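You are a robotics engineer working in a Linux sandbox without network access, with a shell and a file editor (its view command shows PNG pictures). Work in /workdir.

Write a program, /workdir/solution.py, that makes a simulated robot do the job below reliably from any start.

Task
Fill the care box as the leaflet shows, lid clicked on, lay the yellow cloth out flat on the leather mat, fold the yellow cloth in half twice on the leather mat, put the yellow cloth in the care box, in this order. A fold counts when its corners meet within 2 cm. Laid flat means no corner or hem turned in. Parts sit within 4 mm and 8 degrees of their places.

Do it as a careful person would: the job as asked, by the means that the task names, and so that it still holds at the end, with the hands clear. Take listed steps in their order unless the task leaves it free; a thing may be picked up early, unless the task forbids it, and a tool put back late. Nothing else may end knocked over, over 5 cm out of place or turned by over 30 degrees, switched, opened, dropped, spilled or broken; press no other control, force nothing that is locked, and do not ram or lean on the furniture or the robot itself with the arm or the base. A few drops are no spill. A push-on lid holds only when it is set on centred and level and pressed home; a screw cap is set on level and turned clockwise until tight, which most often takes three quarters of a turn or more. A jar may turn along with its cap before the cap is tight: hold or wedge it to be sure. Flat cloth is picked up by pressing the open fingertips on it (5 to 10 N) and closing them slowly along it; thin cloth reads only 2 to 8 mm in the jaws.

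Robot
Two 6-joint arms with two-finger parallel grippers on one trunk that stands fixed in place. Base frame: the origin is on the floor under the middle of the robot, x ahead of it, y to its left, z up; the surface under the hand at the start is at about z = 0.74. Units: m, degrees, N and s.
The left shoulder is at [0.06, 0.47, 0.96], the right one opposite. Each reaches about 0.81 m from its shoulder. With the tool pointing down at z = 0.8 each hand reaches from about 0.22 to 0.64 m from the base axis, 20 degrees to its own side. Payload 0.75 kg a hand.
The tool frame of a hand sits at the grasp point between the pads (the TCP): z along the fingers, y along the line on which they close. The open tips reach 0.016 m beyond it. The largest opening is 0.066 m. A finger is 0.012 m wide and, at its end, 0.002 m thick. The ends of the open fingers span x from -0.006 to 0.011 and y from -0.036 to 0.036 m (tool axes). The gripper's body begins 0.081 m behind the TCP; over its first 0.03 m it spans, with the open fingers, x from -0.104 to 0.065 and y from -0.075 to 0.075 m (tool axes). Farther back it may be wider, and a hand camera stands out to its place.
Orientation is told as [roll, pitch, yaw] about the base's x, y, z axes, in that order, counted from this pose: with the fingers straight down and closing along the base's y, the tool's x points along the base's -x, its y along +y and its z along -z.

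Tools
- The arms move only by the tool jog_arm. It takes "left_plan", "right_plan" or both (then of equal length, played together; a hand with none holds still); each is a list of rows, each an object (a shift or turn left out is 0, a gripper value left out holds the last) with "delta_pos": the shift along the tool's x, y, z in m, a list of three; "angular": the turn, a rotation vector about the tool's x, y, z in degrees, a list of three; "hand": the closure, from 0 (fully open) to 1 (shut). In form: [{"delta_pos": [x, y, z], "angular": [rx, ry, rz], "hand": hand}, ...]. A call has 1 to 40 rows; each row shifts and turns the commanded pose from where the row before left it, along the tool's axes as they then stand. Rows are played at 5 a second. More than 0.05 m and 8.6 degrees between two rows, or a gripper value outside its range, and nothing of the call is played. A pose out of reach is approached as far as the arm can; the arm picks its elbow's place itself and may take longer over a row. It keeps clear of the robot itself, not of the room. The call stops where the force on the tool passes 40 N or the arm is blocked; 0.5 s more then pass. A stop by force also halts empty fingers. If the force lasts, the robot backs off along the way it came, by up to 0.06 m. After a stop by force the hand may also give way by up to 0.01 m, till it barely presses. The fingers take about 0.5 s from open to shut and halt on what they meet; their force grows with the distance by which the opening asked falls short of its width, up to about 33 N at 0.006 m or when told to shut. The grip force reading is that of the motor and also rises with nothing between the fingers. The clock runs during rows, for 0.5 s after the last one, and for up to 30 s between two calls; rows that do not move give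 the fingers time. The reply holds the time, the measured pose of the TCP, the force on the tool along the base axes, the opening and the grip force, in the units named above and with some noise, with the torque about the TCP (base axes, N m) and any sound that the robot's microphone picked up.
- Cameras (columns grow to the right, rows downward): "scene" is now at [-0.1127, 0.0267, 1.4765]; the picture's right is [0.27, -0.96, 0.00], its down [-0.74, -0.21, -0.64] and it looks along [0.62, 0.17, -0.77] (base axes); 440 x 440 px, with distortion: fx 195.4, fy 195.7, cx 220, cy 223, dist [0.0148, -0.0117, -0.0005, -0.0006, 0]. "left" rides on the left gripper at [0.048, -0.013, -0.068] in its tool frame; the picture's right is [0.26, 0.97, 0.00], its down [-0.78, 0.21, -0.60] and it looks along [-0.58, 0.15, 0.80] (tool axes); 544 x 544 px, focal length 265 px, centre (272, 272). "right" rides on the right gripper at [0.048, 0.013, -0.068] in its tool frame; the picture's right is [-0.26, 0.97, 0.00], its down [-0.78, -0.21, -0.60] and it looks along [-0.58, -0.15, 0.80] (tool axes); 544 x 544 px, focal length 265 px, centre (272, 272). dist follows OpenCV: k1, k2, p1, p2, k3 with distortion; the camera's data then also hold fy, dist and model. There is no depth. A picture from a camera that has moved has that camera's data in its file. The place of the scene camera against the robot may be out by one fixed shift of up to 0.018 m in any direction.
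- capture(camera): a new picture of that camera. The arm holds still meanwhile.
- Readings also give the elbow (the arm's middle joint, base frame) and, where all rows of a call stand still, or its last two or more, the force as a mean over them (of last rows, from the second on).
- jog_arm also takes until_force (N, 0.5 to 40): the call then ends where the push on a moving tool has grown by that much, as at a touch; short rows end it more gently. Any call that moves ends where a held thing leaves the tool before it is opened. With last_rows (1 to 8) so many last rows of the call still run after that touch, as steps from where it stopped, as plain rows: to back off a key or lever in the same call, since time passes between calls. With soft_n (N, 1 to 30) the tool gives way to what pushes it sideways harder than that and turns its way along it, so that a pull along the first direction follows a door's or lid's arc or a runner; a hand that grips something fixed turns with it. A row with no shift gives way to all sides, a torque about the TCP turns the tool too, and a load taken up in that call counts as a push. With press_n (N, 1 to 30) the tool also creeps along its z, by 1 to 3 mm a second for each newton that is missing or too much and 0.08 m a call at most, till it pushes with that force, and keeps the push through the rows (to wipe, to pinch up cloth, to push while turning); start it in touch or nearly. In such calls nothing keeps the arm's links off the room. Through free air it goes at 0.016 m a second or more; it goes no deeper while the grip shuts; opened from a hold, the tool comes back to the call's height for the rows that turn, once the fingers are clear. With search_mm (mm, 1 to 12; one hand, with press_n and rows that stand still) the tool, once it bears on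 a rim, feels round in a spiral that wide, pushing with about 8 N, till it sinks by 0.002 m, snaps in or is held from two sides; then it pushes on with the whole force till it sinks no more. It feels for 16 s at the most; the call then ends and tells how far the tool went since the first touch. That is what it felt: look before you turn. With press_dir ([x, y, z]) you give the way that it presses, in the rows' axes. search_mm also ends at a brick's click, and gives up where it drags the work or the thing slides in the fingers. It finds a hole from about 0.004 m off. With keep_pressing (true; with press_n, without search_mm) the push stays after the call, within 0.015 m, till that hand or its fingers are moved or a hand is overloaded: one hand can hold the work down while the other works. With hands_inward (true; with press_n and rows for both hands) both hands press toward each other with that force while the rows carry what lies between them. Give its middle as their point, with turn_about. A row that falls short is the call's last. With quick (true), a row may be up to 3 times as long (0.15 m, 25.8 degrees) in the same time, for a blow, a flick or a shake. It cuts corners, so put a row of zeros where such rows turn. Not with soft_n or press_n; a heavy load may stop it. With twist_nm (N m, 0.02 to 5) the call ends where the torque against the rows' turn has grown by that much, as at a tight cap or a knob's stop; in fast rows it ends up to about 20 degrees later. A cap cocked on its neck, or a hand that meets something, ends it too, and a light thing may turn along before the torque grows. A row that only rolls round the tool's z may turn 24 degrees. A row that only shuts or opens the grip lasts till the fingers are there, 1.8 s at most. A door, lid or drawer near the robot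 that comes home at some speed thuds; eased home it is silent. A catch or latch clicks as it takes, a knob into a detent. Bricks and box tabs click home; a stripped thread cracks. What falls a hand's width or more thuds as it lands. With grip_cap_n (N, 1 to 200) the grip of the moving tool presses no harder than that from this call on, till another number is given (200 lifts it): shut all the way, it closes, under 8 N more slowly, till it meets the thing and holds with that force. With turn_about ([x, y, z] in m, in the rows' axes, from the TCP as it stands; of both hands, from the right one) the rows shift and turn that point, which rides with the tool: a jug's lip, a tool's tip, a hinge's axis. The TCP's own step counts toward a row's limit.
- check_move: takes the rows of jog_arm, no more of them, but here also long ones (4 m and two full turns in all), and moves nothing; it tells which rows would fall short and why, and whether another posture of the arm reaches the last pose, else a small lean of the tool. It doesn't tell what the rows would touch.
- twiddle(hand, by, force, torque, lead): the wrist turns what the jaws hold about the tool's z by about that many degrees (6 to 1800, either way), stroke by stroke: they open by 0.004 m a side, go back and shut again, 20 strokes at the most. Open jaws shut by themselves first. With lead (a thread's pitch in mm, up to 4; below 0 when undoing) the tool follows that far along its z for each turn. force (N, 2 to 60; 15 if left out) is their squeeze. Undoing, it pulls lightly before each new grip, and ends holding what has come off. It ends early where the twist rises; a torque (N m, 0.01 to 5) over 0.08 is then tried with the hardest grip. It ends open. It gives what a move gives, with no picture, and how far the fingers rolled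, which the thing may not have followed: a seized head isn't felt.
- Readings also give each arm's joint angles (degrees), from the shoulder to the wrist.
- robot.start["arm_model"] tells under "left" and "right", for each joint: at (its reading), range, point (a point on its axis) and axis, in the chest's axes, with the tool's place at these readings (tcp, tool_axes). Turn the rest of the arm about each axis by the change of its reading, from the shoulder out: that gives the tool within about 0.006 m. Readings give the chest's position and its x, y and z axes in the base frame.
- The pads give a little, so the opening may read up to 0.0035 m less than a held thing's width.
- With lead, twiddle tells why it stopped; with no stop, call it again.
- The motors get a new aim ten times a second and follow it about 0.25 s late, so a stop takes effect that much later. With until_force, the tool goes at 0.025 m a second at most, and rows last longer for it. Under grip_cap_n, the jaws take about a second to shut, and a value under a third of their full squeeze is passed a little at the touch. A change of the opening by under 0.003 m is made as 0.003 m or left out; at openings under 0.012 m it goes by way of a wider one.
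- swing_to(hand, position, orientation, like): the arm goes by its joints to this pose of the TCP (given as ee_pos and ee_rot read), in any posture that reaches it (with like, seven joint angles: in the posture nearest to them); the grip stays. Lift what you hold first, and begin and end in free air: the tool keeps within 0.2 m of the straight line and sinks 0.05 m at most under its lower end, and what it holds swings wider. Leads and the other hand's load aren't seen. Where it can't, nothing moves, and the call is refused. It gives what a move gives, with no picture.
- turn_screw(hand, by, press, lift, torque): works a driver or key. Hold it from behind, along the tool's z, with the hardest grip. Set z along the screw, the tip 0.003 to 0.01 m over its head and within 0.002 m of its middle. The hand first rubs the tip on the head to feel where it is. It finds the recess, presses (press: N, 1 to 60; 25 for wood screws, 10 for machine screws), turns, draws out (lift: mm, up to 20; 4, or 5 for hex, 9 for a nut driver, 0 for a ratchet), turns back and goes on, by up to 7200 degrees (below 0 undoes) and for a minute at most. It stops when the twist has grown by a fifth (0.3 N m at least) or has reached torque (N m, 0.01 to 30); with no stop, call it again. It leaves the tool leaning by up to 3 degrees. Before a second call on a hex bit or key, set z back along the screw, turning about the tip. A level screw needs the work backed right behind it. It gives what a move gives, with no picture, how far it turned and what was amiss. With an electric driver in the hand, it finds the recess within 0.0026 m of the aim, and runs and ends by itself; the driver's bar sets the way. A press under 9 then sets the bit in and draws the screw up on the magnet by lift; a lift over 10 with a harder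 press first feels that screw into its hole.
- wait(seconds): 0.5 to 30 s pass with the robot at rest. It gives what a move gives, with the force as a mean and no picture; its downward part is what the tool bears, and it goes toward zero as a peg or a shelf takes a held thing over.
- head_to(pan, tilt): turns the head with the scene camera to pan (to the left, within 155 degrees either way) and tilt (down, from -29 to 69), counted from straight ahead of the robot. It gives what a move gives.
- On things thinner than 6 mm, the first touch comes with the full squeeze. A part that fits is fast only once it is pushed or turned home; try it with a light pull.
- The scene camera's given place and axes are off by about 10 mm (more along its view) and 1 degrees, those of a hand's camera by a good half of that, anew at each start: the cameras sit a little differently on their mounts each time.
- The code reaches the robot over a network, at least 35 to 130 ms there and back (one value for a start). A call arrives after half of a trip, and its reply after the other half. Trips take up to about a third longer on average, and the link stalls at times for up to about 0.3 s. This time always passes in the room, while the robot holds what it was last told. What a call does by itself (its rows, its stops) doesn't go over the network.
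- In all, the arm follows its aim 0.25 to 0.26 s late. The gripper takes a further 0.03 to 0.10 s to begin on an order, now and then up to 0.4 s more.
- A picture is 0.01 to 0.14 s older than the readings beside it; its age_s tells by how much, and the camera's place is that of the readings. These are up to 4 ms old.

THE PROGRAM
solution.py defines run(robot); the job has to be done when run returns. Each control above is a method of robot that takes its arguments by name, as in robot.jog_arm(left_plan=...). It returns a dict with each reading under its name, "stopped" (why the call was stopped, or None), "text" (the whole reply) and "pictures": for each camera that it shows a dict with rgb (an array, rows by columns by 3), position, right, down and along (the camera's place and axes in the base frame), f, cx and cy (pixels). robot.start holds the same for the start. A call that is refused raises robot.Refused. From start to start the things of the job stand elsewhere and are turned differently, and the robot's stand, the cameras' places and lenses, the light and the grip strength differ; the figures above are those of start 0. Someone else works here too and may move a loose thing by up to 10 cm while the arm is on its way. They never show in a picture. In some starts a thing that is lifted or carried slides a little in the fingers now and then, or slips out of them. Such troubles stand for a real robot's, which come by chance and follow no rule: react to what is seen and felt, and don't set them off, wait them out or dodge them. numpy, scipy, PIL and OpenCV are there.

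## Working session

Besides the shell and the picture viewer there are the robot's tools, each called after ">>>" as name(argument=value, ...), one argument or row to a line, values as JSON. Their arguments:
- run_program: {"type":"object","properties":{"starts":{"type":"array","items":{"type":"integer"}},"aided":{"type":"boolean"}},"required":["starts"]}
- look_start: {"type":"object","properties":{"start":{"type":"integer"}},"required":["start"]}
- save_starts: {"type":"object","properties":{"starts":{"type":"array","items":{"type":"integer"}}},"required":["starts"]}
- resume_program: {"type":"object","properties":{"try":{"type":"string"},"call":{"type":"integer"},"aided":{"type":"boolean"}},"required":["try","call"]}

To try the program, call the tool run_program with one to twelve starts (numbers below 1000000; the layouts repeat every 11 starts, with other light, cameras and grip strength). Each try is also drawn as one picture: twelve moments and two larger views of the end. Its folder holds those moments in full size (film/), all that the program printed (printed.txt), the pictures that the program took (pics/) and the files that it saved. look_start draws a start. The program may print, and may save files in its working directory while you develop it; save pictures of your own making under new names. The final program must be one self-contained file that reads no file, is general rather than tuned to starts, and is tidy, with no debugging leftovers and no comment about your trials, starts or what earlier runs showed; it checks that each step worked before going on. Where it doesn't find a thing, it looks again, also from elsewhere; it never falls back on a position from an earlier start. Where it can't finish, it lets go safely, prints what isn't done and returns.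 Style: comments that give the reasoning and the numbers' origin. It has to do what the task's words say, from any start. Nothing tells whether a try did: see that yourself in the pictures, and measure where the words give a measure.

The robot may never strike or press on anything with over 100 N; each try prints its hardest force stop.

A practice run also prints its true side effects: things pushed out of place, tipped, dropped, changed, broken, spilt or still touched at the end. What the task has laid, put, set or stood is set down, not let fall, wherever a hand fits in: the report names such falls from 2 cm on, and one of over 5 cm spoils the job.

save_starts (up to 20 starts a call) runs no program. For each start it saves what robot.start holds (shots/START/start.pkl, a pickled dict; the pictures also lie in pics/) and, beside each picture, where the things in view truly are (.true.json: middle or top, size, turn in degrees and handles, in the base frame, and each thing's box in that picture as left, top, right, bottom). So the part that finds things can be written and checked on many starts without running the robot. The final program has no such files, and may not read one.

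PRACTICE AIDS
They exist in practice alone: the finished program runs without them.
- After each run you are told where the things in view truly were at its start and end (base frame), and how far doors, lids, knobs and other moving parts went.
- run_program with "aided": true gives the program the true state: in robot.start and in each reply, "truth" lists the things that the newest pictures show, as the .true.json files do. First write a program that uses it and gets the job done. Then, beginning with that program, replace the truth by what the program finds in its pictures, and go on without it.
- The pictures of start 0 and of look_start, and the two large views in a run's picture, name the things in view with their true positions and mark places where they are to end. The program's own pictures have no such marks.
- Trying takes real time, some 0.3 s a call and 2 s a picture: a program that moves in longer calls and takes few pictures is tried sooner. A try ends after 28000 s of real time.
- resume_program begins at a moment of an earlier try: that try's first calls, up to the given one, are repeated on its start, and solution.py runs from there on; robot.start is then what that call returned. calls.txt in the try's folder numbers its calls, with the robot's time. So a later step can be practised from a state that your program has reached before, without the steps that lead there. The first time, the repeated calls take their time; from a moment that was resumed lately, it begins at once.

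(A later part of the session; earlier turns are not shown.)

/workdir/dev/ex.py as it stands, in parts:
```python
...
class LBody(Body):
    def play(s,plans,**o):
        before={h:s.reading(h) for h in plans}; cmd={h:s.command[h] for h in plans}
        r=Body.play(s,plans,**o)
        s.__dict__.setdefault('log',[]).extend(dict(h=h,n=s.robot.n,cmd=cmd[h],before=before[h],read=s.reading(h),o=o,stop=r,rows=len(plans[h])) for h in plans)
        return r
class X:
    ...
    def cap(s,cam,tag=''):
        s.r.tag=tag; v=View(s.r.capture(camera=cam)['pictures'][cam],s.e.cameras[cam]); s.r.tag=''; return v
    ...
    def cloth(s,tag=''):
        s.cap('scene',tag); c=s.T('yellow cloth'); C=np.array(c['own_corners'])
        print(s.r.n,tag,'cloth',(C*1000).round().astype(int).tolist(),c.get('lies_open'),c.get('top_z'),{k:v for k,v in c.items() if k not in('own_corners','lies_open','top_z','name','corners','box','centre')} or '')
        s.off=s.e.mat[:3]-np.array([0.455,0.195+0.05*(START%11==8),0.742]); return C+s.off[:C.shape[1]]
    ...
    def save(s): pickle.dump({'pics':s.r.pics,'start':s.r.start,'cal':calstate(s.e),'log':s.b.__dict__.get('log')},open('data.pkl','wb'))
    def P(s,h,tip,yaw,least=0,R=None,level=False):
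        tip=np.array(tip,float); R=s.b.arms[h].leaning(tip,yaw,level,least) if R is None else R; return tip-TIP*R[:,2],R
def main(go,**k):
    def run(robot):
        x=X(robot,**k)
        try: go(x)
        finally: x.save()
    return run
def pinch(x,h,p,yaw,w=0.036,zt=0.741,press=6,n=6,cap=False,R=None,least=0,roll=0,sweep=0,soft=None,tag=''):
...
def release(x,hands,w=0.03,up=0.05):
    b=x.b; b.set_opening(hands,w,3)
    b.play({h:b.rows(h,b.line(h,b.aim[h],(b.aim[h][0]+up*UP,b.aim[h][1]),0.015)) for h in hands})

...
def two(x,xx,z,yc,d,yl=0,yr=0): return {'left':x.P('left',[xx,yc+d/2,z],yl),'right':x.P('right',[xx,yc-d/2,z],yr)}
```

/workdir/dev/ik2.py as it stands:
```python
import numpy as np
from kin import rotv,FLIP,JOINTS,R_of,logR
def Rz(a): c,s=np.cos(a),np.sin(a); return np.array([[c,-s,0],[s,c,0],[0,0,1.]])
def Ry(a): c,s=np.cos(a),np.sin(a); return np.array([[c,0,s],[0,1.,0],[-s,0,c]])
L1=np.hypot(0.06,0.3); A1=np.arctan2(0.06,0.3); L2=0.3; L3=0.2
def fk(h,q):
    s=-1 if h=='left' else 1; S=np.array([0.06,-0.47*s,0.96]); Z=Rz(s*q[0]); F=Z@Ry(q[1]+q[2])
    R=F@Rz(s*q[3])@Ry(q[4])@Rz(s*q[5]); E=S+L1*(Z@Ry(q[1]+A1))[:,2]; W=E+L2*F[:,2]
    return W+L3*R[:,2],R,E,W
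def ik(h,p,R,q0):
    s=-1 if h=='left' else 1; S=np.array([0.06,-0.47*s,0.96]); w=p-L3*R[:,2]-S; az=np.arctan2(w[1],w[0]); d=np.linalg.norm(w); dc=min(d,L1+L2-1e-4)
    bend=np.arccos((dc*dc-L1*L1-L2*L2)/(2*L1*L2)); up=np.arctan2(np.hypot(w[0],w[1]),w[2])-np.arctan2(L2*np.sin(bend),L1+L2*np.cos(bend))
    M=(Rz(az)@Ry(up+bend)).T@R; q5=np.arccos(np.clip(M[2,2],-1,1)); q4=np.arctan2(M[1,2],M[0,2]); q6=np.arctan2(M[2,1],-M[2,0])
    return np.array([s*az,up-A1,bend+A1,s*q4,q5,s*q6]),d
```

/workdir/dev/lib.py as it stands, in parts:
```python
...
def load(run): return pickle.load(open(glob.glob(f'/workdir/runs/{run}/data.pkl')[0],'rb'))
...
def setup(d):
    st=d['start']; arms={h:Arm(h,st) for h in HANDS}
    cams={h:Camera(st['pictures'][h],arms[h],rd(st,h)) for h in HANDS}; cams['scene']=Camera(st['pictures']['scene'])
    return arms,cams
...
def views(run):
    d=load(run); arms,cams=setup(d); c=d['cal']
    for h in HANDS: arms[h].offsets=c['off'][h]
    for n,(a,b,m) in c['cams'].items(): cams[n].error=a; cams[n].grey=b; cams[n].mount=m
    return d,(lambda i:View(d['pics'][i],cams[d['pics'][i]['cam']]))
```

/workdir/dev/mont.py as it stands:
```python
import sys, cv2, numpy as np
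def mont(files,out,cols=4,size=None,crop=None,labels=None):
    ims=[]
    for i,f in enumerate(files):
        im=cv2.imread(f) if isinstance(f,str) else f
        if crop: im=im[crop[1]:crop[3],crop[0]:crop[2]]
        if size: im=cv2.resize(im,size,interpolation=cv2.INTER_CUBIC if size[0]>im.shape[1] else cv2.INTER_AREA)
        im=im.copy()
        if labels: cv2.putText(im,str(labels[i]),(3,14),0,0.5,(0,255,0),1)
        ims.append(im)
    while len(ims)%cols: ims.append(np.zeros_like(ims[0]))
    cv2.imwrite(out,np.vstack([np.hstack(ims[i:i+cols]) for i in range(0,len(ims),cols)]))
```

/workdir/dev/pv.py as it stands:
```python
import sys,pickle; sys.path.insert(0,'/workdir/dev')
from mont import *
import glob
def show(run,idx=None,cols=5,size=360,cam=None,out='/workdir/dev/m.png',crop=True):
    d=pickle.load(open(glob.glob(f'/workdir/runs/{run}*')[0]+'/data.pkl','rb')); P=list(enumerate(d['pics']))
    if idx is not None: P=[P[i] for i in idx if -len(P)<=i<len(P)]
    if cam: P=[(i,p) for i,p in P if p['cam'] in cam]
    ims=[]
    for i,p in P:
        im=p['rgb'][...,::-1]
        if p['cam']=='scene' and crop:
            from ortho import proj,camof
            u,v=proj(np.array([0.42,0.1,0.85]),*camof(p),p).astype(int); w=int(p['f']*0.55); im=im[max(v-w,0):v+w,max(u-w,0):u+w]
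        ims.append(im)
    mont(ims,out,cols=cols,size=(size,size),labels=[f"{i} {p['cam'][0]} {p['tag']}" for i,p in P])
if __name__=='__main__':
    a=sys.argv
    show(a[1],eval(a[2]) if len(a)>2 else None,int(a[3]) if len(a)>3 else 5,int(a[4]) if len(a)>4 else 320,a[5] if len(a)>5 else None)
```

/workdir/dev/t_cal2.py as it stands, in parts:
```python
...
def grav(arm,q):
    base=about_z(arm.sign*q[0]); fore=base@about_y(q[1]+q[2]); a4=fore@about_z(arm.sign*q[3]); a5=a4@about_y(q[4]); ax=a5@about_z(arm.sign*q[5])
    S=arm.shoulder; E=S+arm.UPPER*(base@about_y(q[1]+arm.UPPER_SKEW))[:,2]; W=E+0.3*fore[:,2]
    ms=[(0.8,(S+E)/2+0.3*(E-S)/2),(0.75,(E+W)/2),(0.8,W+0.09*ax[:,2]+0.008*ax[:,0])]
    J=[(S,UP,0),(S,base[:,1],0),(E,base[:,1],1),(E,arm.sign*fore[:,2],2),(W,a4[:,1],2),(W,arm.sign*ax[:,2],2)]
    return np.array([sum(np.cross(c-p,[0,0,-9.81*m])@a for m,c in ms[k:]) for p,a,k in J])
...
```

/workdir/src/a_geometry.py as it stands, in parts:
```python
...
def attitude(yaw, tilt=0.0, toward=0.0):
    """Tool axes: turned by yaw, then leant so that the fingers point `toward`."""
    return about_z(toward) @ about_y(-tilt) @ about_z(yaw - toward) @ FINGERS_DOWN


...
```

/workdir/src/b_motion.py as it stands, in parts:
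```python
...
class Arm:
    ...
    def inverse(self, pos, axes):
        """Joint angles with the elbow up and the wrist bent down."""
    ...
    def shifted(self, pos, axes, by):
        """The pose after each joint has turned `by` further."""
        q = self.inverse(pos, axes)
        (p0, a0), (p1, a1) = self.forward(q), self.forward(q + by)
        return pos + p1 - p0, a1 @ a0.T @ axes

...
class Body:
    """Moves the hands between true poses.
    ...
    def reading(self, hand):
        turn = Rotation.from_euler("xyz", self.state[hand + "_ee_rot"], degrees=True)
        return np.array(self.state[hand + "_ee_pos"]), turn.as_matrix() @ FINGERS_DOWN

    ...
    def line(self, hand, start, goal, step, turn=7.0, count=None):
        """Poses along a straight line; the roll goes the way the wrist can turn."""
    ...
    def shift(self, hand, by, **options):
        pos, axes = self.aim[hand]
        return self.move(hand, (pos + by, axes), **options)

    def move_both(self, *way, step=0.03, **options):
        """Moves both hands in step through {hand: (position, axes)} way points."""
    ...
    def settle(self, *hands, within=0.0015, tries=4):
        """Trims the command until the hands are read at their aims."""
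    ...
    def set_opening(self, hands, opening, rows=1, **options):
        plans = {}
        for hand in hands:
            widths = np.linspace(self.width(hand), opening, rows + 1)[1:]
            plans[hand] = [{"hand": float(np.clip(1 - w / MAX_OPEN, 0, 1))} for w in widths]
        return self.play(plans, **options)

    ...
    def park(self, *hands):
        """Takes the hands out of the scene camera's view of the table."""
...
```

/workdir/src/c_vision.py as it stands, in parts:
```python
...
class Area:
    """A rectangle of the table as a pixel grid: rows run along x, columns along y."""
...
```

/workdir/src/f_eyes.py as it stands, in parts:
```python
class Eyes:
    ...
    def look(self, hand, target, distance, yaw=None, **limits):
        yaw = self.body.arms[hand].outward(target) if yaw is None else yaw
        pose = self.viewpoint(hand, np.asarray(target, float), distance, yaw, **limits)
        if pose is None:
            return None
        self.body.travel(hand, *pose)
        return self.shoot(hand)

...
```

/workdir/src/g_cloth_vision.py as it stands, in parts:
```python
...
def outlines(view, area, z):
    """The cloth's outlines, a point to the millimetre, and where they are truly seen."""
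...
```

View /workdir/dev/m.png

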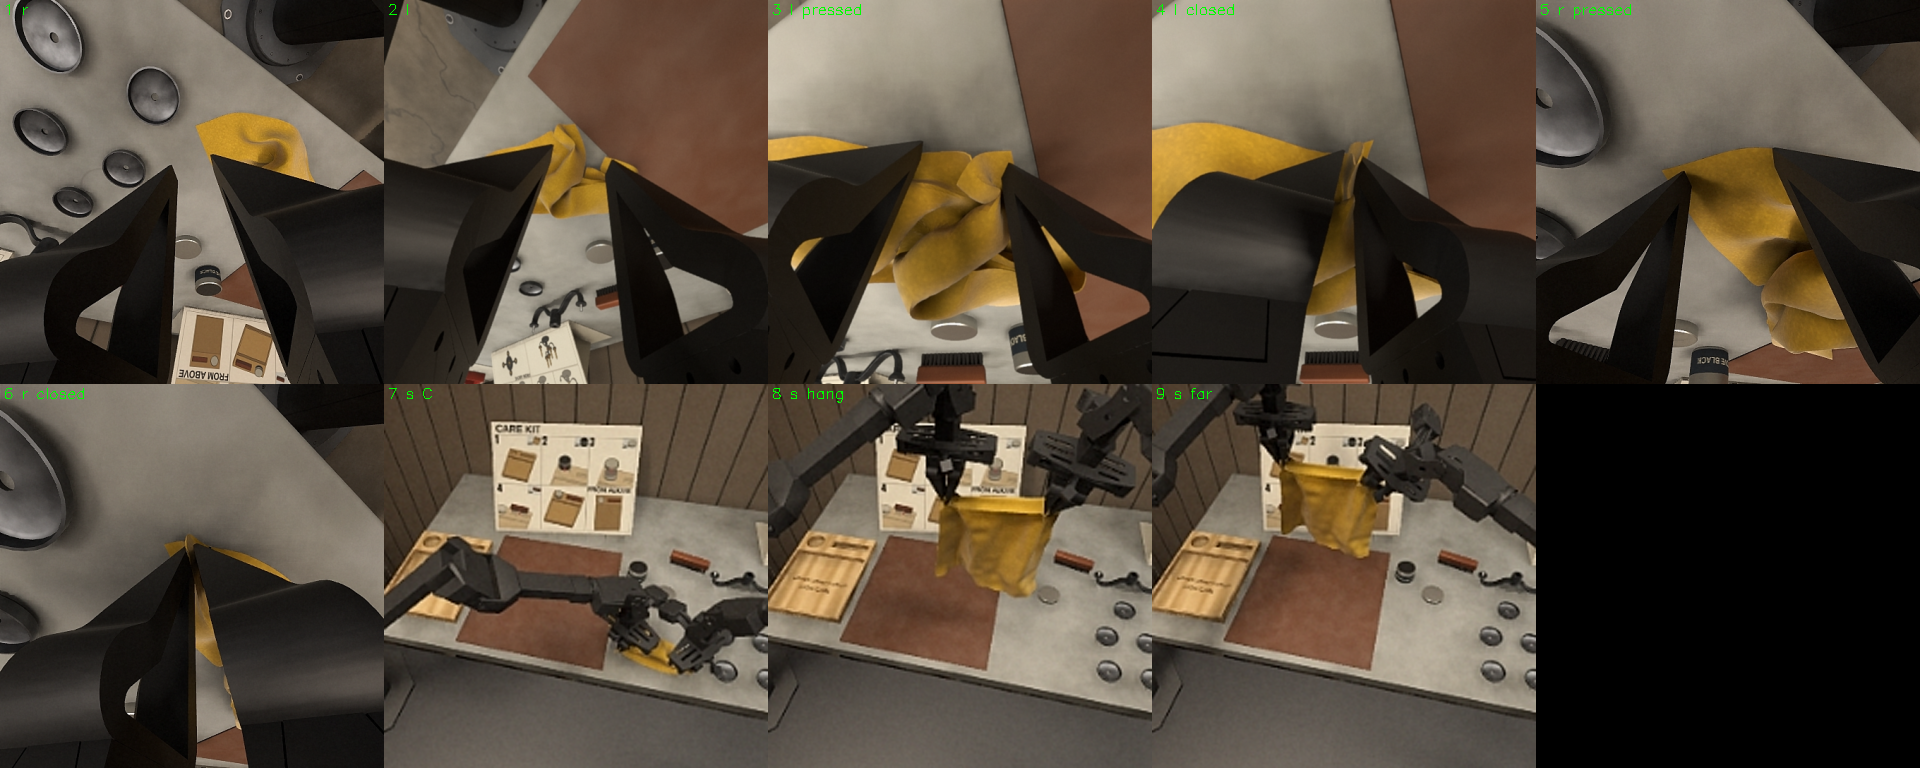

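```bash
cd /workdir; cat > solution.py <<'EOF'
import sys; sys.path.insert(0,'/workdir/dev')
from ex import *
def go(x):
    b,e=x.b,x.e
    b.move_both(two(x,0.56,1.0,0.18,0.19),step=0.02); x.cloth('touch')
    b.move_both(two(x,0.47,0.91,0.18,0.19),step=0.02); x.cloth('half')
    b.move_both(two(x,0.36,0.8,0.18,0.19),two(x,0.30,0.765,0.18,0.19),step=0.02); b.settle(*HANDS,within=0.003);x.cloth('low')
    b.move_both(two(x,0.285,0.75,0.18,0.19),step=0.01); b.settle(*HANDS,within=0.002); x.cap('left'); x.cap('right')
    release(x,HANDS,0.05); x.r.tag='top'; e.look('left',[0.43,0.18,0.74],0.36); b.park(); x.cloth('laid')
run=main(go)
EOF
```

```text
(no output)
```

>>> resume_program(
  try="020_start0",
  call=126,
  aided=true,
)

```text
start 0: the program ran to its end; ended at 190 s after 24 calls; force stops 0; side effects: none; picture: runs/021_start0/film.png
truly, at the start (base frame, m): care box middle [0.435, 0.39, 0.753], turned -28.0 degrees; polish tin middle [0.567, -0.036, 0.759], turned -91.0 degrees; polish brush middle [0.638, -0.175, 0.757], turned 77.0 degrees; polish tin lid middle [0.513, -0.116, 0.745], turned -83.0 degrees; yellow cloth middle [0.389, -0.132, 0.758], its own corners [[0.358, -0.022, 0.741], [0.364, -0.124, 0.741], [0.49, -0.228, 0.741], [0.319, -0.151, 0.741]], 24% lying open; leather mat top [0.455, 0.195, 0.742], turned -90.0 degrees; care box top [0.418, 0.357, 0.747], turned -28.0 degrees; long candle arm middle [0.31, -0.595, 0.769], turned -90.0 degrees; candlestick foot middle [0.49, -0.595, 0.819], turned -90.0 degrees; drip pan middle [0.41, -0.355, 0.745], turned -90.0 degrees; drip pan middle [0.315, -0.355, 0.745], turned -90.0 degrees
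truly, at the end (base frame, m): care box middle [0.452, 0.504, 0.751], turned -89.0 degrees; polish tin middle [0.567, -0.036, 0.759], turned -91.0 degrees; polish brush middle [0.638, -0.175, 0.757], turned 77.0 degrees; polish tin lid middle [0.513, -0.116, 0.745], turned -83.0 degrees; yellow cloth middle [0.413, 0.185, 0.744], its own corners [[0.543, 0.348, 0.743], [0.559, 0.06, 0.743], [0.29, 0.03, 0.743], [0.257, 0.308, 0.746]], 91% lying open; leather mat top [0.455, 0.195, 0.742], turned -90.0 degrees; care box top [0.415, 0.504, 0.745], turned -89.0 degrees; flat offcut middle [0.265, 0.752, 0.888], turned -173.0 degrees; long candle arm middle [0.31, -0.595, 0.769], turned -90.0 degrees; drip pan middle [0.315, -0.355, 0.745], turned -90.0 degrees; drip pan middle [0.41, -0.355, 0.745], turned -90.0 degrees; candlestick foot middle [0.49, -0.595, 0.819], turned -90.0 degrees; drip pan middle [0.315, -0.26, 0.745], turned -90.0 degrees; drip pan middle [0.41, -0.26, 0.745], turned -90.0 degrees; drip pan middle [0.5, -0.307, 0.745], turned -90.0 degrees; short candle arm middle [0.585, -0.32, 0.767], turned -90.0 degrees
2 touch cloth [[582, 285, 777], [584, 64, 763], [552, 103, 984], [546, 269, 990]] 0.13 1.022 
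4 half cloth [[547, 282, 743], [577, 102, 751], [462, 98, 894], [460, 272, 893]] 0.32 0.927 
10 low cloth [[522, 335, 743], [553, 52, 743], [284, 94, 753], [284, 279, 757]] 0.76 0.789 
24 laid cloth [[543, 348, 743], [559, 60, 743], [290, 30, 743], [257, 308, 746]] 0.91 0.757
```

```bash
cd /workdir; python3 dev/pv.py 021_start0 'range(0,11)' 4 400
```

```text
(no output)
```

View /workdir/dev/m.png

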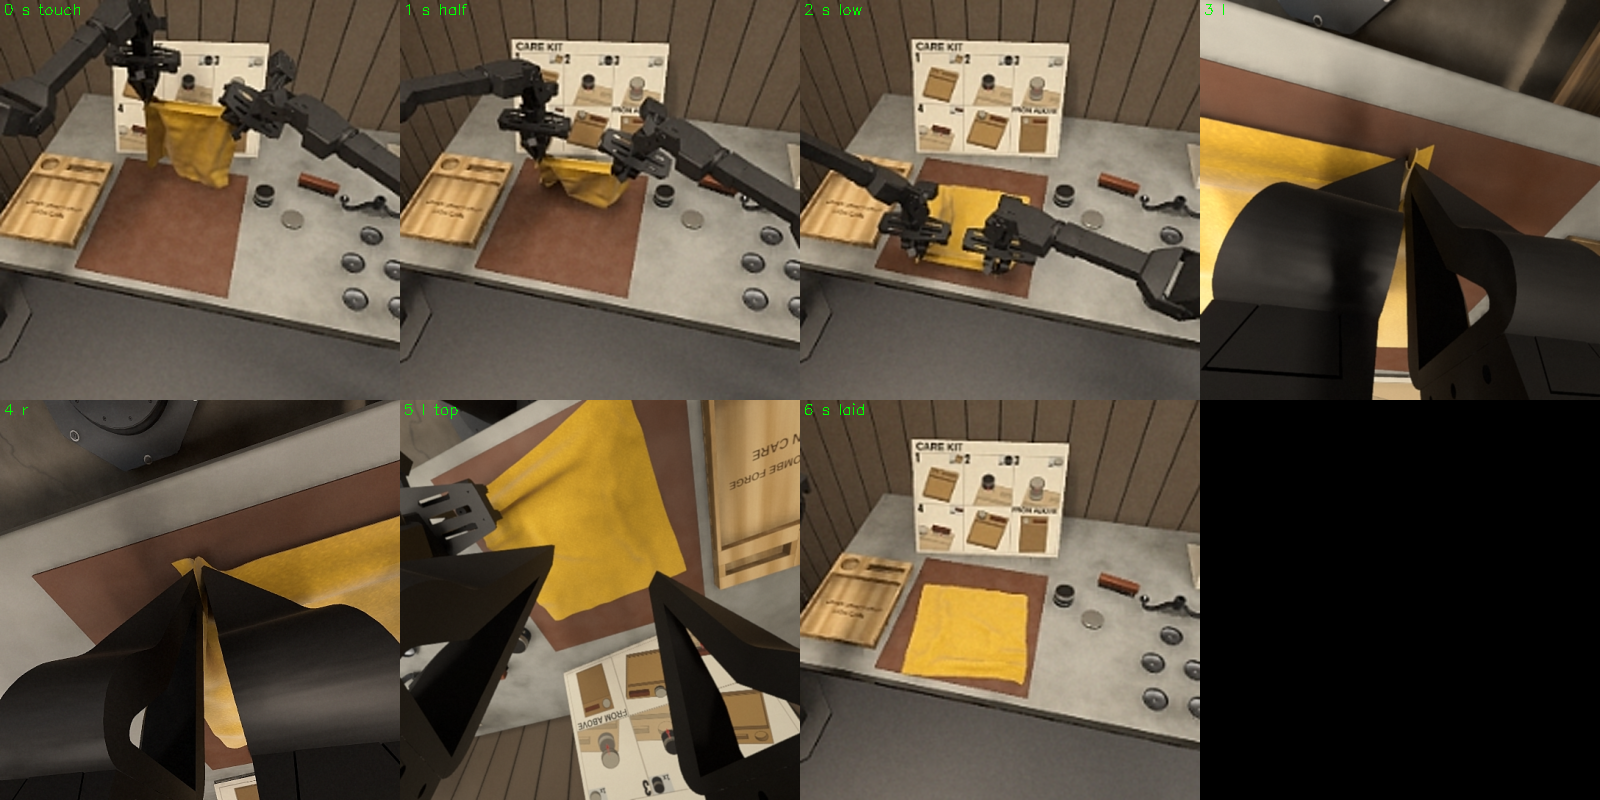

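```bash
cd /workdir; cat > solution.py <<'EOF'
import sys; sys.path.insert(0,'/workdir/dev')
from ex import *
def go(x):
    b,e=x.b,x.e; h='left'
    x.r.tag='top'; e.look('left',[0.41,0.19,0.74],0.42,yaw=0,tilt=-8)
    def t(p,yaw,tag,**k):
        k.setdefault('w',0.044); k.setdefault('press',7)
        pinch(x,h,np.array(p),yaw,zt=0.743,tag=tag,**k); b.set_opening([h],k['w'],4); b.shift(h,0.04*UP)
    rng=np.random.default_rng(0); P=lambda:np.array([0.42,0.2])+rng.uniform(-0.06,0.06,2)
    for w in(0.03,0.044,0.064):
        for roll in(0,1.5,-3): t(P(),0,f'w{w} r{roll}',w=w,roll=roll)
    for yaw in(45,-45):
        for w in(0.036,0.05): t(P(),yaw,f'y{yaw} w{w}',w=w)
    for least in(20,35,45): t(P(),0,f'lean',least=least)
    for roll in(3,-3): t(P(),0,f'soft r{roll}',roll=roll,soft=3,press=10)
    for roll in(2,-2): t(P(),0,f'hard r{roll}',roll=roll,press=16)
    x.r.tag='top'; e.look('left',[0.41,0.19,0.74],0.42,yaw=0,tilt=-8); b.park(); x.cloth('end')
run=main(go)
EOF
```

```text
(no output)
```

>>> resume_program(
  try="021_start0",
  call=150,
  aided=true,
)

```text
start 0: the program ran to its end; ended at 548 s after 208 calls; force stops 0; side effects: none; picture: runs/022_start0/film.png
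truly, at the start (base frame, m): care box middle [0.435, 0.39, 0.753], turned -28.0 degrees; polish tin middle [0.567, -0.036, 0.759], turned -91.0 degrees; polish brush middle [0.638, -0.175, 0.757], turned 77.0 degrees; polish tin lid middle [0.513, -0.116, 0.745], turned -83.0 degrees; yellow cloth middle [0.389, -0.132, 0.758], its own corners [[0.358, -0.022, 0.741], [0.364, -0.124, 0.741], [0.49, -0.228, 0.741], [0.319, -0.151, 0.741]], 24% lying open; leather mat top [0.455, 0.195, 0.742], turned -90.0 degrees; care box top [0.418, 0.357, 0.747], turned -28.0 degrees; long candle arm middle [0.31, -0.595, 0.769], turned -90.0 degrees; candlestick foot middle [0.49, -0.595, 0.819], turned -90.0 degrees; drip pan middle [0.41, -0.355, 0.745], turned -90.0 degrees; drip pan middle [0.315, -0.355, 0.745], turned -90.0 degrees
truly, at the end (base frame, m): care box middle [0.452, 0.504, 0.751], turned -89.0 degrees; polish tin middle [0.567, -0.036, 0.759], turned -91.0 degrees; polish brush middle [0.638, -0.175, 0.757], turned 77.0 degrees; polish tin lid middle [0.513, -0.116, 0.745], turned -83.0 degrees; yellow cloth middle [0.438, 0.182, 0.745], its own corners [[0.596, 0.296, 0.743], [0.576, 0.058, 0.743], [0.286, 0.045, 0.743], [0.313, 0.325, 0.745]], 85% lying open; leather mat top [0.455, 0.195, 0.742], turned -90.0 degrees; care box top [0.415, 0.504, 0.745], turned -89.0 degrees; flat offcut middle [0.265, 0.752, 0.888], turned -173.0 degrees; drip pan middle [0.315, -0.355, 0.745], turned -90.0 degrees; drip pan middle [0.41, -0.355, 0.745], turned -90.0 degrees; long candle arm middle [0.31, -0.595, 0.769], turned -90.0 degrees; drip pan middle [0.315, -0.26, 0.745], turned -90.0 degrees; drip pan middle [0.41, -0.26, 0.745], turned -90.0 degrees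; drip pan middle [0.5, -0.307, 0.745], turned -90.0 degrees; candlestick foot middle [0.49, -0.595, 0.819], turned -90.0 degrees; large forged hook middle [0.07, 0.73, 0.883], turned -172.0 degrees
11 w0.03 r0 l tilt 0 roll 0.3>0.7 [0 0 1] F 11.6 W 0.0
21 w0.03 r1.5 l tilt 2 roll 2.7>2.7 [ 5 -3  1] F 14.1 W 0.0
31 w0.03 r-3 l tilt 3 roll -2.8>-2.5 [ 2 -1  1] F 12.1 W 0.0
41 w0.044 r0 l tilt 0 roll 0.7>0.9 [ 3 -3  1] F 12.5 W 0.0018
51 w0.044 r1.5 l tilt 2 roll 2.0>2.1 [ 3 -1  1] F 15.1 W 0.0015
61 w0.044 r-3 l tilt 3 roll -2.0>-1.6 [ 4 -2  1] F 10.5 W 0.0
71 w0.064 r0 l tilt 0 roll 1.1>1.1 [ 4 -4  1] F 13.1 W 0.001
81 w0.064 r1.5 l tilt 2 roll 2.0>2.1 [ 3 -1  2] F 12.4 W 0.003
91 w0.064 r-3 l tilt 3 roll -2.6>-2.5 [ 4 -2  2] F 11.3 W 0.0022
101 y45 w0.036 l tilt 0 roll 1.0>1.3 [ 4 -4  1] F 10.8 W 0.0018
111 y45 w0.05 l tilt 0 roll 0.4>0.7 [ 2 -1  0] F 14.1 W 0.0018
121 y-45 w0.036 l tilt 0 roll -0.1>-0.2 [ 2 -3  1] F 12.7 W 0.0
131 y-45 w0.05 l tilt 0 roll -0.4>-0.6 [ 4 -1  1] F 12.2 W 0.0018
141 lean l tilt 20 roll 0.4>0.5 [ 3 -3  1] F 12.5 W 0.0018
151 lean l tilt 35 roll 0.3>1.1 [ 6 -3  1] F 11.4 W 0.002
161 lean l tilt 45 roll 1.0>1.7 [ 6 -7  1] F 8.7 W 0.0018
171 soft r3 l tilt 3 roll 4.0>4.2 [ 6 -3  2] F 20.9 W 0.0015
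181 soft r-3 l tilt 3 roll -2.3>-2.1 [ 6 -4  1] F 12.5 W 0.0065
191 hard r2 l tilt 2 roll 2.9>2.9 [ 6 -4  2] F 19.9 W 0.0018
201 hard r-2 l tilt 2 roll -0.5>-0.3 [ 9 -5  1] F 17.6 W 0.0067
208 end cloth [[596, 296, 743], [576, 58, 743], [286, 45, 743], [313, 325, 745]] 0.85 0.76
```

```bash
cd /workdir; python3 dev/pv.py 022_start0 'range(0,2)' 2 700
```

```text
(no output)
```

View /workdir/dev/m.png

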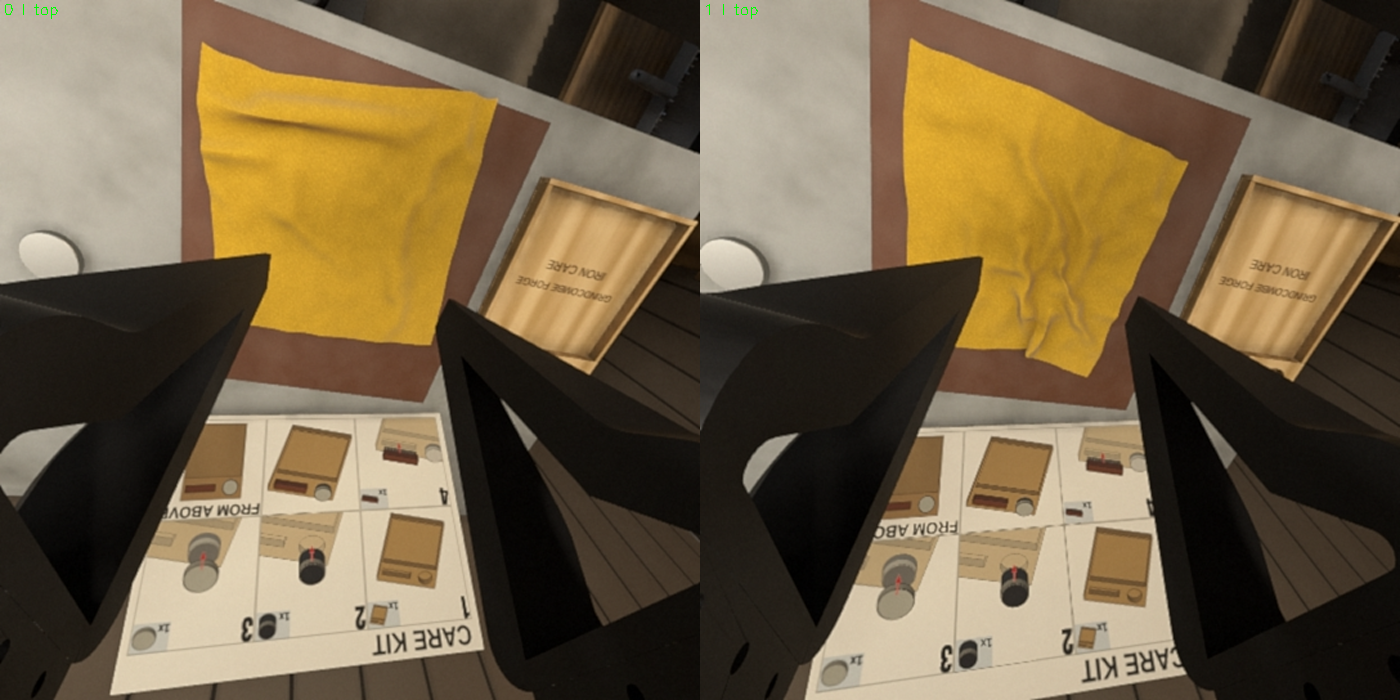

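```bash
cd /workdir/dev; cat > t_s.py <<'EOF'
from lib import *
from t_cal2 import grav
d,V=views('022_start0'); A=Area((0.2,-0.05),(0.66,0.42),0.001)
for i in(0,1,2):
    P,seen=outlines(V(i),A,0.743)[0]; print(len(P),cv2.contourArea(np.float32(P)),seen.mean())
d,V=views('021_start0'); P,seen=outlines(V(6),A,0.743)[0]; a=cv2.contourArea(np.float32(P)); print(len(P),a,(a/0.91)**.5)
rows=[]
for run in('020_start0','021_start0','022_start0'):
    d=load(run); arms,_=setup(d)
    for l in d['log']:
        if l['o'] or l['stop']: continue
        A=arms[l['h']]; qc,qr,qb=A.inverse(*l['cmd']),A.inverse(*l['read']),A.inverse(*l['before'])
        rows.append((l['h'],qr-qc,grav(A,qr),qr-qb))
print(len(rows))
import matplotlib; matplotlib.use('Agg'); import matplotlib.pyplot as plt
f,ax=plt.subplots(2,3,figsize=(15,7))
for j in range(6):
    E=np.array([[r[1][j],r[2][j],r[3][j]] for r in rows]); ax.flat[j].scatter(E[:,1] if j in(1,2,4,3) else np.tanh(E[:,2]/3),E[:,0],c=np.tanh(E[:,2]),cmap='coolwarm',s=9); ax.flat[j].set_ylim(-2.5,2.5); ax.flat[j].grid()
plt.tight_layout(); plt.savefig('m.png',dpi=80)
EOF
python3 t_s.py; cat sag.py | head -20
```

```text
1181 0.07574618488478385 0.8323454699407282
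1166 0.06833063245053933 0.8267581475128645
1107 0.07760094012520569 1.0
1132 0.08211393021510982 0.30039155805127465
219
import sys; sys.path.insert(0,'/workdir/dev')
import pickle,numpy as np
from ik2 import *
np.set_printoptions(precision=3,suppress=True,linewidth=200)
for run in('004_start1','004_start4','004_start12'):
    d=pickle.load(open(f'runs/{run}/data.pkl','rb'))
    for h in('left','right'):
        P=[p for p in d['pics'] if p['cam']==h]; Q=np.radians([p['state'][h+'_joint angles'] for p in P])[:,JOINTS]
        e=np.array([np.r_[fk(h,q)[0]-p['state'][h+'_ee_pos'],logR(fk(h,q)[1].T@R_of(p['state'][h+'_ee_rot']))] for p,q in zip(P,Q)])
        C=np.array([ik(h,*p['cmd'][h],None)[0] for p in P]); E=np.degrees(Q-C)[1:]; D=np.tanh(np.degrees(np.diff(C,axis=0))/2)
        S=np.array([0.06,0.47 if h=='left' else -0.47]); T=[]
        for q in Q[1:]:
            p,R,El,W=fk(h,q); r=lambda x:np.linalg.norm(x[:2]-S); c=(W+p)/2
            T.append([0,0.4*r(El)+0.375*(r(El)+r(W))+0.9*r(c),0.375*(r(W)-r(El))+0.9*(r(c)-r(El)),0,0.9*(r(c)-r(W)),0])
        T=np.array(T)*9.81
        print(run,h,'fkerr',np.abs(e).max(0),e.mean(0)*1000)
        for j in range(6):
            A=np.c_[T[:,j],D[:,j]]; x=np.linalg.lstsq(A,E[:,j],rcond=None)[0]; print('   j',j,x,'res %.2f'%np.std(E[:,j]-A@x),'mean %.2f'%np.mean(E[:,j]-A@x),end='')
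        print()Traceback (most recent call last):
  File "/workdir/dev/t_s.py", line 15, in <module>
    import matplotlib; matplotlib.use('Agg'); import matplotlib.pyplot as plt
    ^^^^^^^^^^^^^^^^^
ModuleNotFoundError: No module named 'matplotlib'
```

```bash
cd /workdir/dev; python3 - <<'EOF'
from lib import *
from t_cal2 import grav
rows=[]
for run in('020_start0','021_start0','022_start0'):
    d=load(run); arms,_=setup(d)
    for l in d['log']:
        if l['o'] or l['stop'] or l['read'][0][2]<0.765: continue
        A=arms[l['h']]; qc,qr,qb=A.inverse(*l['cmd']),A.inverse(*l['read']),A.inverse(*l['before'])
        rows.append((l['h'],qr-qc,grav(A,qr),qr-qb,l['n'],l['rows']))
for h in HANDS:
  for j in range(6):
    E=np.array([[r[1][j],r[2][j],np.tanh(r[3][j]/0.7)] for r in rows if r[0]==h and abs(r[1]).max()<4])
    M=np.c_[E[:,1],E[:,2],np.ones(len(E))]; x=np.linalg.lstsq(M,E[:,0],rcond=None)[0]; print(h,j,len(E),x,'res',np.std(E[:,0]-M@x).round(2),'mean',E[:,0].mean().round(2),'g',E[:,1].min().round(1),E[:,1].max().round(1))
print([ (r[4],r[5],r[1][1:3].round(1).tolist()) for r in rows if r[4]>30 and r[4]<62 and r[0]=='left'][-14:])
EOF
```

```text
left 0 135 [ 0.    -0.002  0.126] res 0.56 mean 0.13 g 0.0 0.0
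left 1 135 [ 0.125 -0.736  0.078] res 0.63 mean 0.98 g 2.8 8.7
left 2 135 [ 0.708 -0.241 -1.813] res 0.77 mean 0.01 g 1.7 3.4
left 3 135 [ 0.715 -0.197 -0.049] res 0.39 mean -0.05 g -0.1 0.2
left 4 135 [-0.096 -0.264 -0.189] res 0.5 mean -0.17 g -0.3 0.1
left 5 135 [-25.148  -0.175   0.086] res 0.37 mean 0.07 g -0.0 0.0
right 0 17 [0.    0.079 0.005] res 1.1 mean 0.01 g 0.0 0.0
right 1 17 [ 0.418 -0.951 -2.554] res 0.69 mean 0.01 g 2.9 9.5
right 2 17 [0.008 0.861 0.034] res 1.71 mean -0.14 g 2.1 4.0
right 3 17 [-13.939  -0.162  -0.225] res 0.77 mean -0.28 g -0.0 0.0
right 4 17 [-0.458 -0.431 -0.23 ] res 0.83 mean -0.34 g -0.1 0.6
right 5 17 [29.352 -0.285  0.193] res 0.57 mean 0.04 g -0.0 0.0
[(36, 1, [0.5, 0.3]), (37, 1, [0.8, 0.4]), (38, 1, [1.1, 0.3]), (43, 2, [2.0, 0.3]), (44, 5, [0.4, 0.2]), (45, 1, [0.4, 0.1]), (46, 1, [0.9, 0.3]), (47, 1, [1.3, 0.5]), (48, 1, [1.6, 0.5]), (49, 2, [0.4, 0.4]), (53, 2, [2.3, 0.4]), (54, 7, [1.0, -0.7]), (58, 1, [2.3, 0.2]), (59, 2, [1.1, 0.1])]
```

```bash
cd /workdir; cat > solution.py <<'EOF'
import sys; sys.path.insert(0,'/workdir/dev')
from lib import *
def run(robot):
    b=Body(robot); out=[]
    for P in(([0.33,0.45,0.86],[0.33,-0.42,0.98]),([0.58,0.5,0.85],[0.42,-0.05,0.9])):
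        b.move_both({h:(np.array(p),attitude(20)) for h,p in zip(HANDS,P)}); base=dict(b.command)
        for s in np.r_[np.arange(0,2.6,0.5),np.arange(2.2,-2.6,-0.3),np.arange(-2.3,2.6,0.3)]:
            b.play({h:b.rows(h,[b.arms[h].shifted(*base[h],s*np.array([1,-1,1,1,1,1.]))]) for h in HANDS})
            out.append([(b.arms[h].inverse(*b.command[h]),b.arms[h].inverse(*b.reading(h))) for h in HANDS])
    np.save('q.npy',np.array(out))
EOF
```

```text
(no output)
```

>>> run_program(
  starts=[3,7],
  aided=true,
)

```text
start 3: the program ran to its end; ended at 71 s after 82 calls; force stops 0; side effects: none; picture: runs/023_start3/film.png
truly, at the start (base frame, m): care box middle [0.387, 0.442, 0.752], turned -178.0 degrees; polish tin middle [0.661, 0.179, 0.76], turned -9.0 degrees; polish brush middle [0.559, -0.066, 0.757], turned -2.0 degrees; polish tin lid middle [0.614, -0.151, 0.745], turned 100.0 degrees; yellow cloth middle [0.389, -0.132, 0.758], its own corners [[0.358, -0.022, 0.741], [0.364, -0.124, 0.741], [0.49, -0.228, 0.741], [0.319, -0.151, 0.741]], 24% lying open; leather mat top [0.455, 0.195, 0.742], turned -90.0 degrees; care box top [0.385, 0.479, 0.746], turned -178.0 degrees; drip pan middle [0.315, -0.26, 0.745], turned -90.0 degrees; drip pan middle [0.41, -0.26, 0.745], turned -90.0 degrees; drip pan middle [0.5, -0.307, 0.745], turned -90.0 degrees; drip pan middle [0.315, -0.355, 0.745], turned -90.0 degrees; drip pan middle [0.41, -0.355, 0.745], turned -90.0 degrees; care kit leaflet middle [0.812, 0.159, 0.873], turned -87.0 degrees; short candle arm middle [0.585, -0.32, 0.767], turned -90.0 degrees
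truly, at the end (base frame, m): care box middle [0.387, 0.442, 0.752], turned -178.0 degrees; polish tin middle [0.661, 0.179, 0.76], turned -9.0 degrees; polish brush middle [0.559, -0.066, 0.757], turned -2.0 degrees; polish tin lid middle [0.614, -0.151, 0.745], turned 100.0 degrees; yellow cloth middle [0.389, -0.132, 0.758], its own corners [[0.358, -0.022, 0.741], [0.364, -0.124, 0.741], [0.49, -0.228, 0.741], [0.319, -0.151, 0.741]], 24% lying open; leather mat top [0.455, 0.195, 0.742], turned -90.0 degrees; care box top [0.385, 0.479, 0.746], turned -178.0 degrees; drip pan middle [0.41, -0.26, 0.745], turned -90.0 degrees; drip pan middle [0.315, -0.26, 0.745], turned -90.0 degrees; drip pan middle [0.5, -0.307, 0.745], turned -90.0 degrees; drip pan middle [0.41, -0.355, 0.745], turned -90.0 degrees; drip pan middle [0.315, -0.355, 0.745], turned -90.0 degrees; short candle arm middle [0.585, -0.32, 0.767], turned -90.0 degrees; care kit leaflet middle [0.812, 0.159, 0.873], turned -87.0 degrees; flat offcut middle [0.265, 0.752, 0.888], turned -173.0 degrees

start 7: the program ran to its end; ended at 72 s after 82 calls; force stops 0; side effects: none; picture: runs/023_start7/film.png
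truly, at the start (base frame, m): care box middle [0.454, 0.416, 0.753], turned 59.0 degrees; polish tin middle [0.493, -0.046, 0.759], turned -85.0 degrees; polish brush middle [0.628, -0.075, 0.757], turned -74.0 degrees; polish tin lid middle [0.661, 0.113, 0.747], turned 31.0 degrees; yellow cloth middle [0.389, -0.132, 0.758], its own corners [[0.358, -0.022, 0.741], [0.364, -0.124, 0.741], [0.49, -0.229, 0.741], [0.319, -0.151, 0.741]], 24% lying open; leather mat top [0.455, 0.195, 0.742], turned -90.0 degrees; care box top [0.486, 0.397, 0.747], turned 59.0 degrees; drip pan middle [0.315, -0.26, 0.745], turned -90.0 degrees; drip pan middle [0.41, -0.26, 0.745], turned -90.0 degrees; drip pan middle [0.315, -0.355, 0.745], turned -90.0 degrees; drip pan middle [0.41, -0.355, 0.745], turned -90.0 degrees; drip pan middle [0.5, -0.307, 0.745], turned -90.0 degrees
truly, at the end (base frame, m): care box middle [0.454, 0.416, 0.753], turned 59.0 degrees; polish tin middle [0.493, -0.046, 0.759], turned -85.0 degrees; polish brush middle [0.628, -0.075, 0.757], turned -74.0 degrees; polish tin lid middle [0.661, 0.113, 0.747], turned 31.0 degrees; yellow cloth middle [0.389, -0.132, 0.758], its own corners [[0.358, -0.022, 0.741], [0.364, -0.124, 0.741], [0.49, -0.229, 0.741], [0.319, -0.151, 0.741]], 24% lying open; leather mat top [0.455, 0.195, 0.742], turned -90.0 degrees; care box top [0.486, 0.397, 0.747], turned 59.0 degrees; drip pan middle [0.41, -0.26, 0.745], turned -90.0 degrees; drip pan middle [0.315, -0.26, 0.745], turned -90.0 degrees; drip pan middle [0.5, -0.307, 0.745], turned -90.0 degrees; drip pan middle [0.41, -0.355, 0.745], turned -90.0 degrees; drip pan middle [0.315, -0.355, 0.745], turned -90.0 degrees; care kit leaflet middle [0.809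, 0.185, 0.873], turned -90.0 degrees; short candle arm middle [0.585, -0.32, 0.767], turned -90.0 degrees; flat offcut middle [0.265, 0.752, 0.888], turned -173.0 degrees
```

```bash
cd /workdir/dev; python3 - <<'EOF'
from lib import *
im=np.full((4*220,6*260,3),255,np.uint8)
for r,s in enumerate((3,7)):
    Q=np.load(f'/workdir/runs/023_start{s}/q.npy').reshape(2,-1,2,2,6)
    for k in range(2):
        for j in range(6):
            ox,oy=j*260+130,(2*r+k)*220+110; cv2.line(im,(ox-120,oy),(ox+120,oy),(200,200,200)); 
            for y in(-2,-1,1,2): cv2.line(im,(ox-120,oy+y*45),(ox+120,oy+y*45),(235,235,235))
            for h,c in((0,(255,0,0)),(1,(0,0,255))):
                q=Q[k,:,h]; x=q[:,0,j]-q[0,0,j]; y=q[:,1,j]-q[:,0,j]
                cv2.polylines(im,[np.int32(np.c_[ox+x*45,oy-y*45])],False,c,1,cv2.LINE_AA)
            print(s,k,j,[((Q[k,16:21,h,1,j]-Q[k,16:21,h,0,j]).mean().round(2).item(),(Q[k,-5:,h,1,j]-Q[k,-5:,h,0,j]).mean().round(2).item()) for h in(0,1)],end=' ' if j<5 else '\n')
cv2.imwrite('m.png',im)
EOF
```

```text
3 0 0 [(0.11, 0.06), (-0.55, -0.8)] 3 0 1 [(-0.42, 0.46), (-0.47, 0.23)] 3 0 2 [(0.3, -0.41), (0.72, -0.04)] 3 0 3 [(0.5, -0.01), (1.34, 0.77)] 3 0 4 [(0.07, -0.4), (-0.03, -0.42)] 3 0 5 [(-0.15, 0.02), (-0.92, -1.04)]
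3 1 0 [(0.14, -0.09), (0.1, -0.22)] 3 1 1 [(-0.19, 1.57), (-0.43, 1.01)] 3 1 2 [(-0.08, -0.8), (0.02, 0.18)] 3 1 3 [(0.67, 0.25), (0.26, 0.0)] 3 1 4 [(0.51, 0.14), (0.6, -0.4)] 3 1 5 [(0.02, -0.24), (0.12, -0.13)]
7 0 0 [(0.2, -0.11), (-0.44, -0.72)] 7 0 1 [(-0.31, 0.48), (-0.41, 0.35)] 7 0 2 [(0.46, -0.25), (0.99, 0.09)] 7 0 3 [(0.97, 0.71), (1.4, 0.89)] 7 0 4 [(0.06, -0.37), (-0.16, -0.56)] 7 0 5 [(-0.31, -0.67), (-0.75, -1.0)]
7 1 0 [(0.18, -0.05), (0.11, -0.1)] 7 1 1 [(0.14, 1.63), (-0.19, 1.35)] 7 1 2 [(0.03, -0.36), (-0.03, -0.29)] 7 1 3 [(0.94, 0.58), (0.6, 0.02)] 7 1 4 [(0.54, -0.12), (0.5, -0.19)] 7 1 5 [(-0.16, -0.32), (0.03, -0.17)]
```

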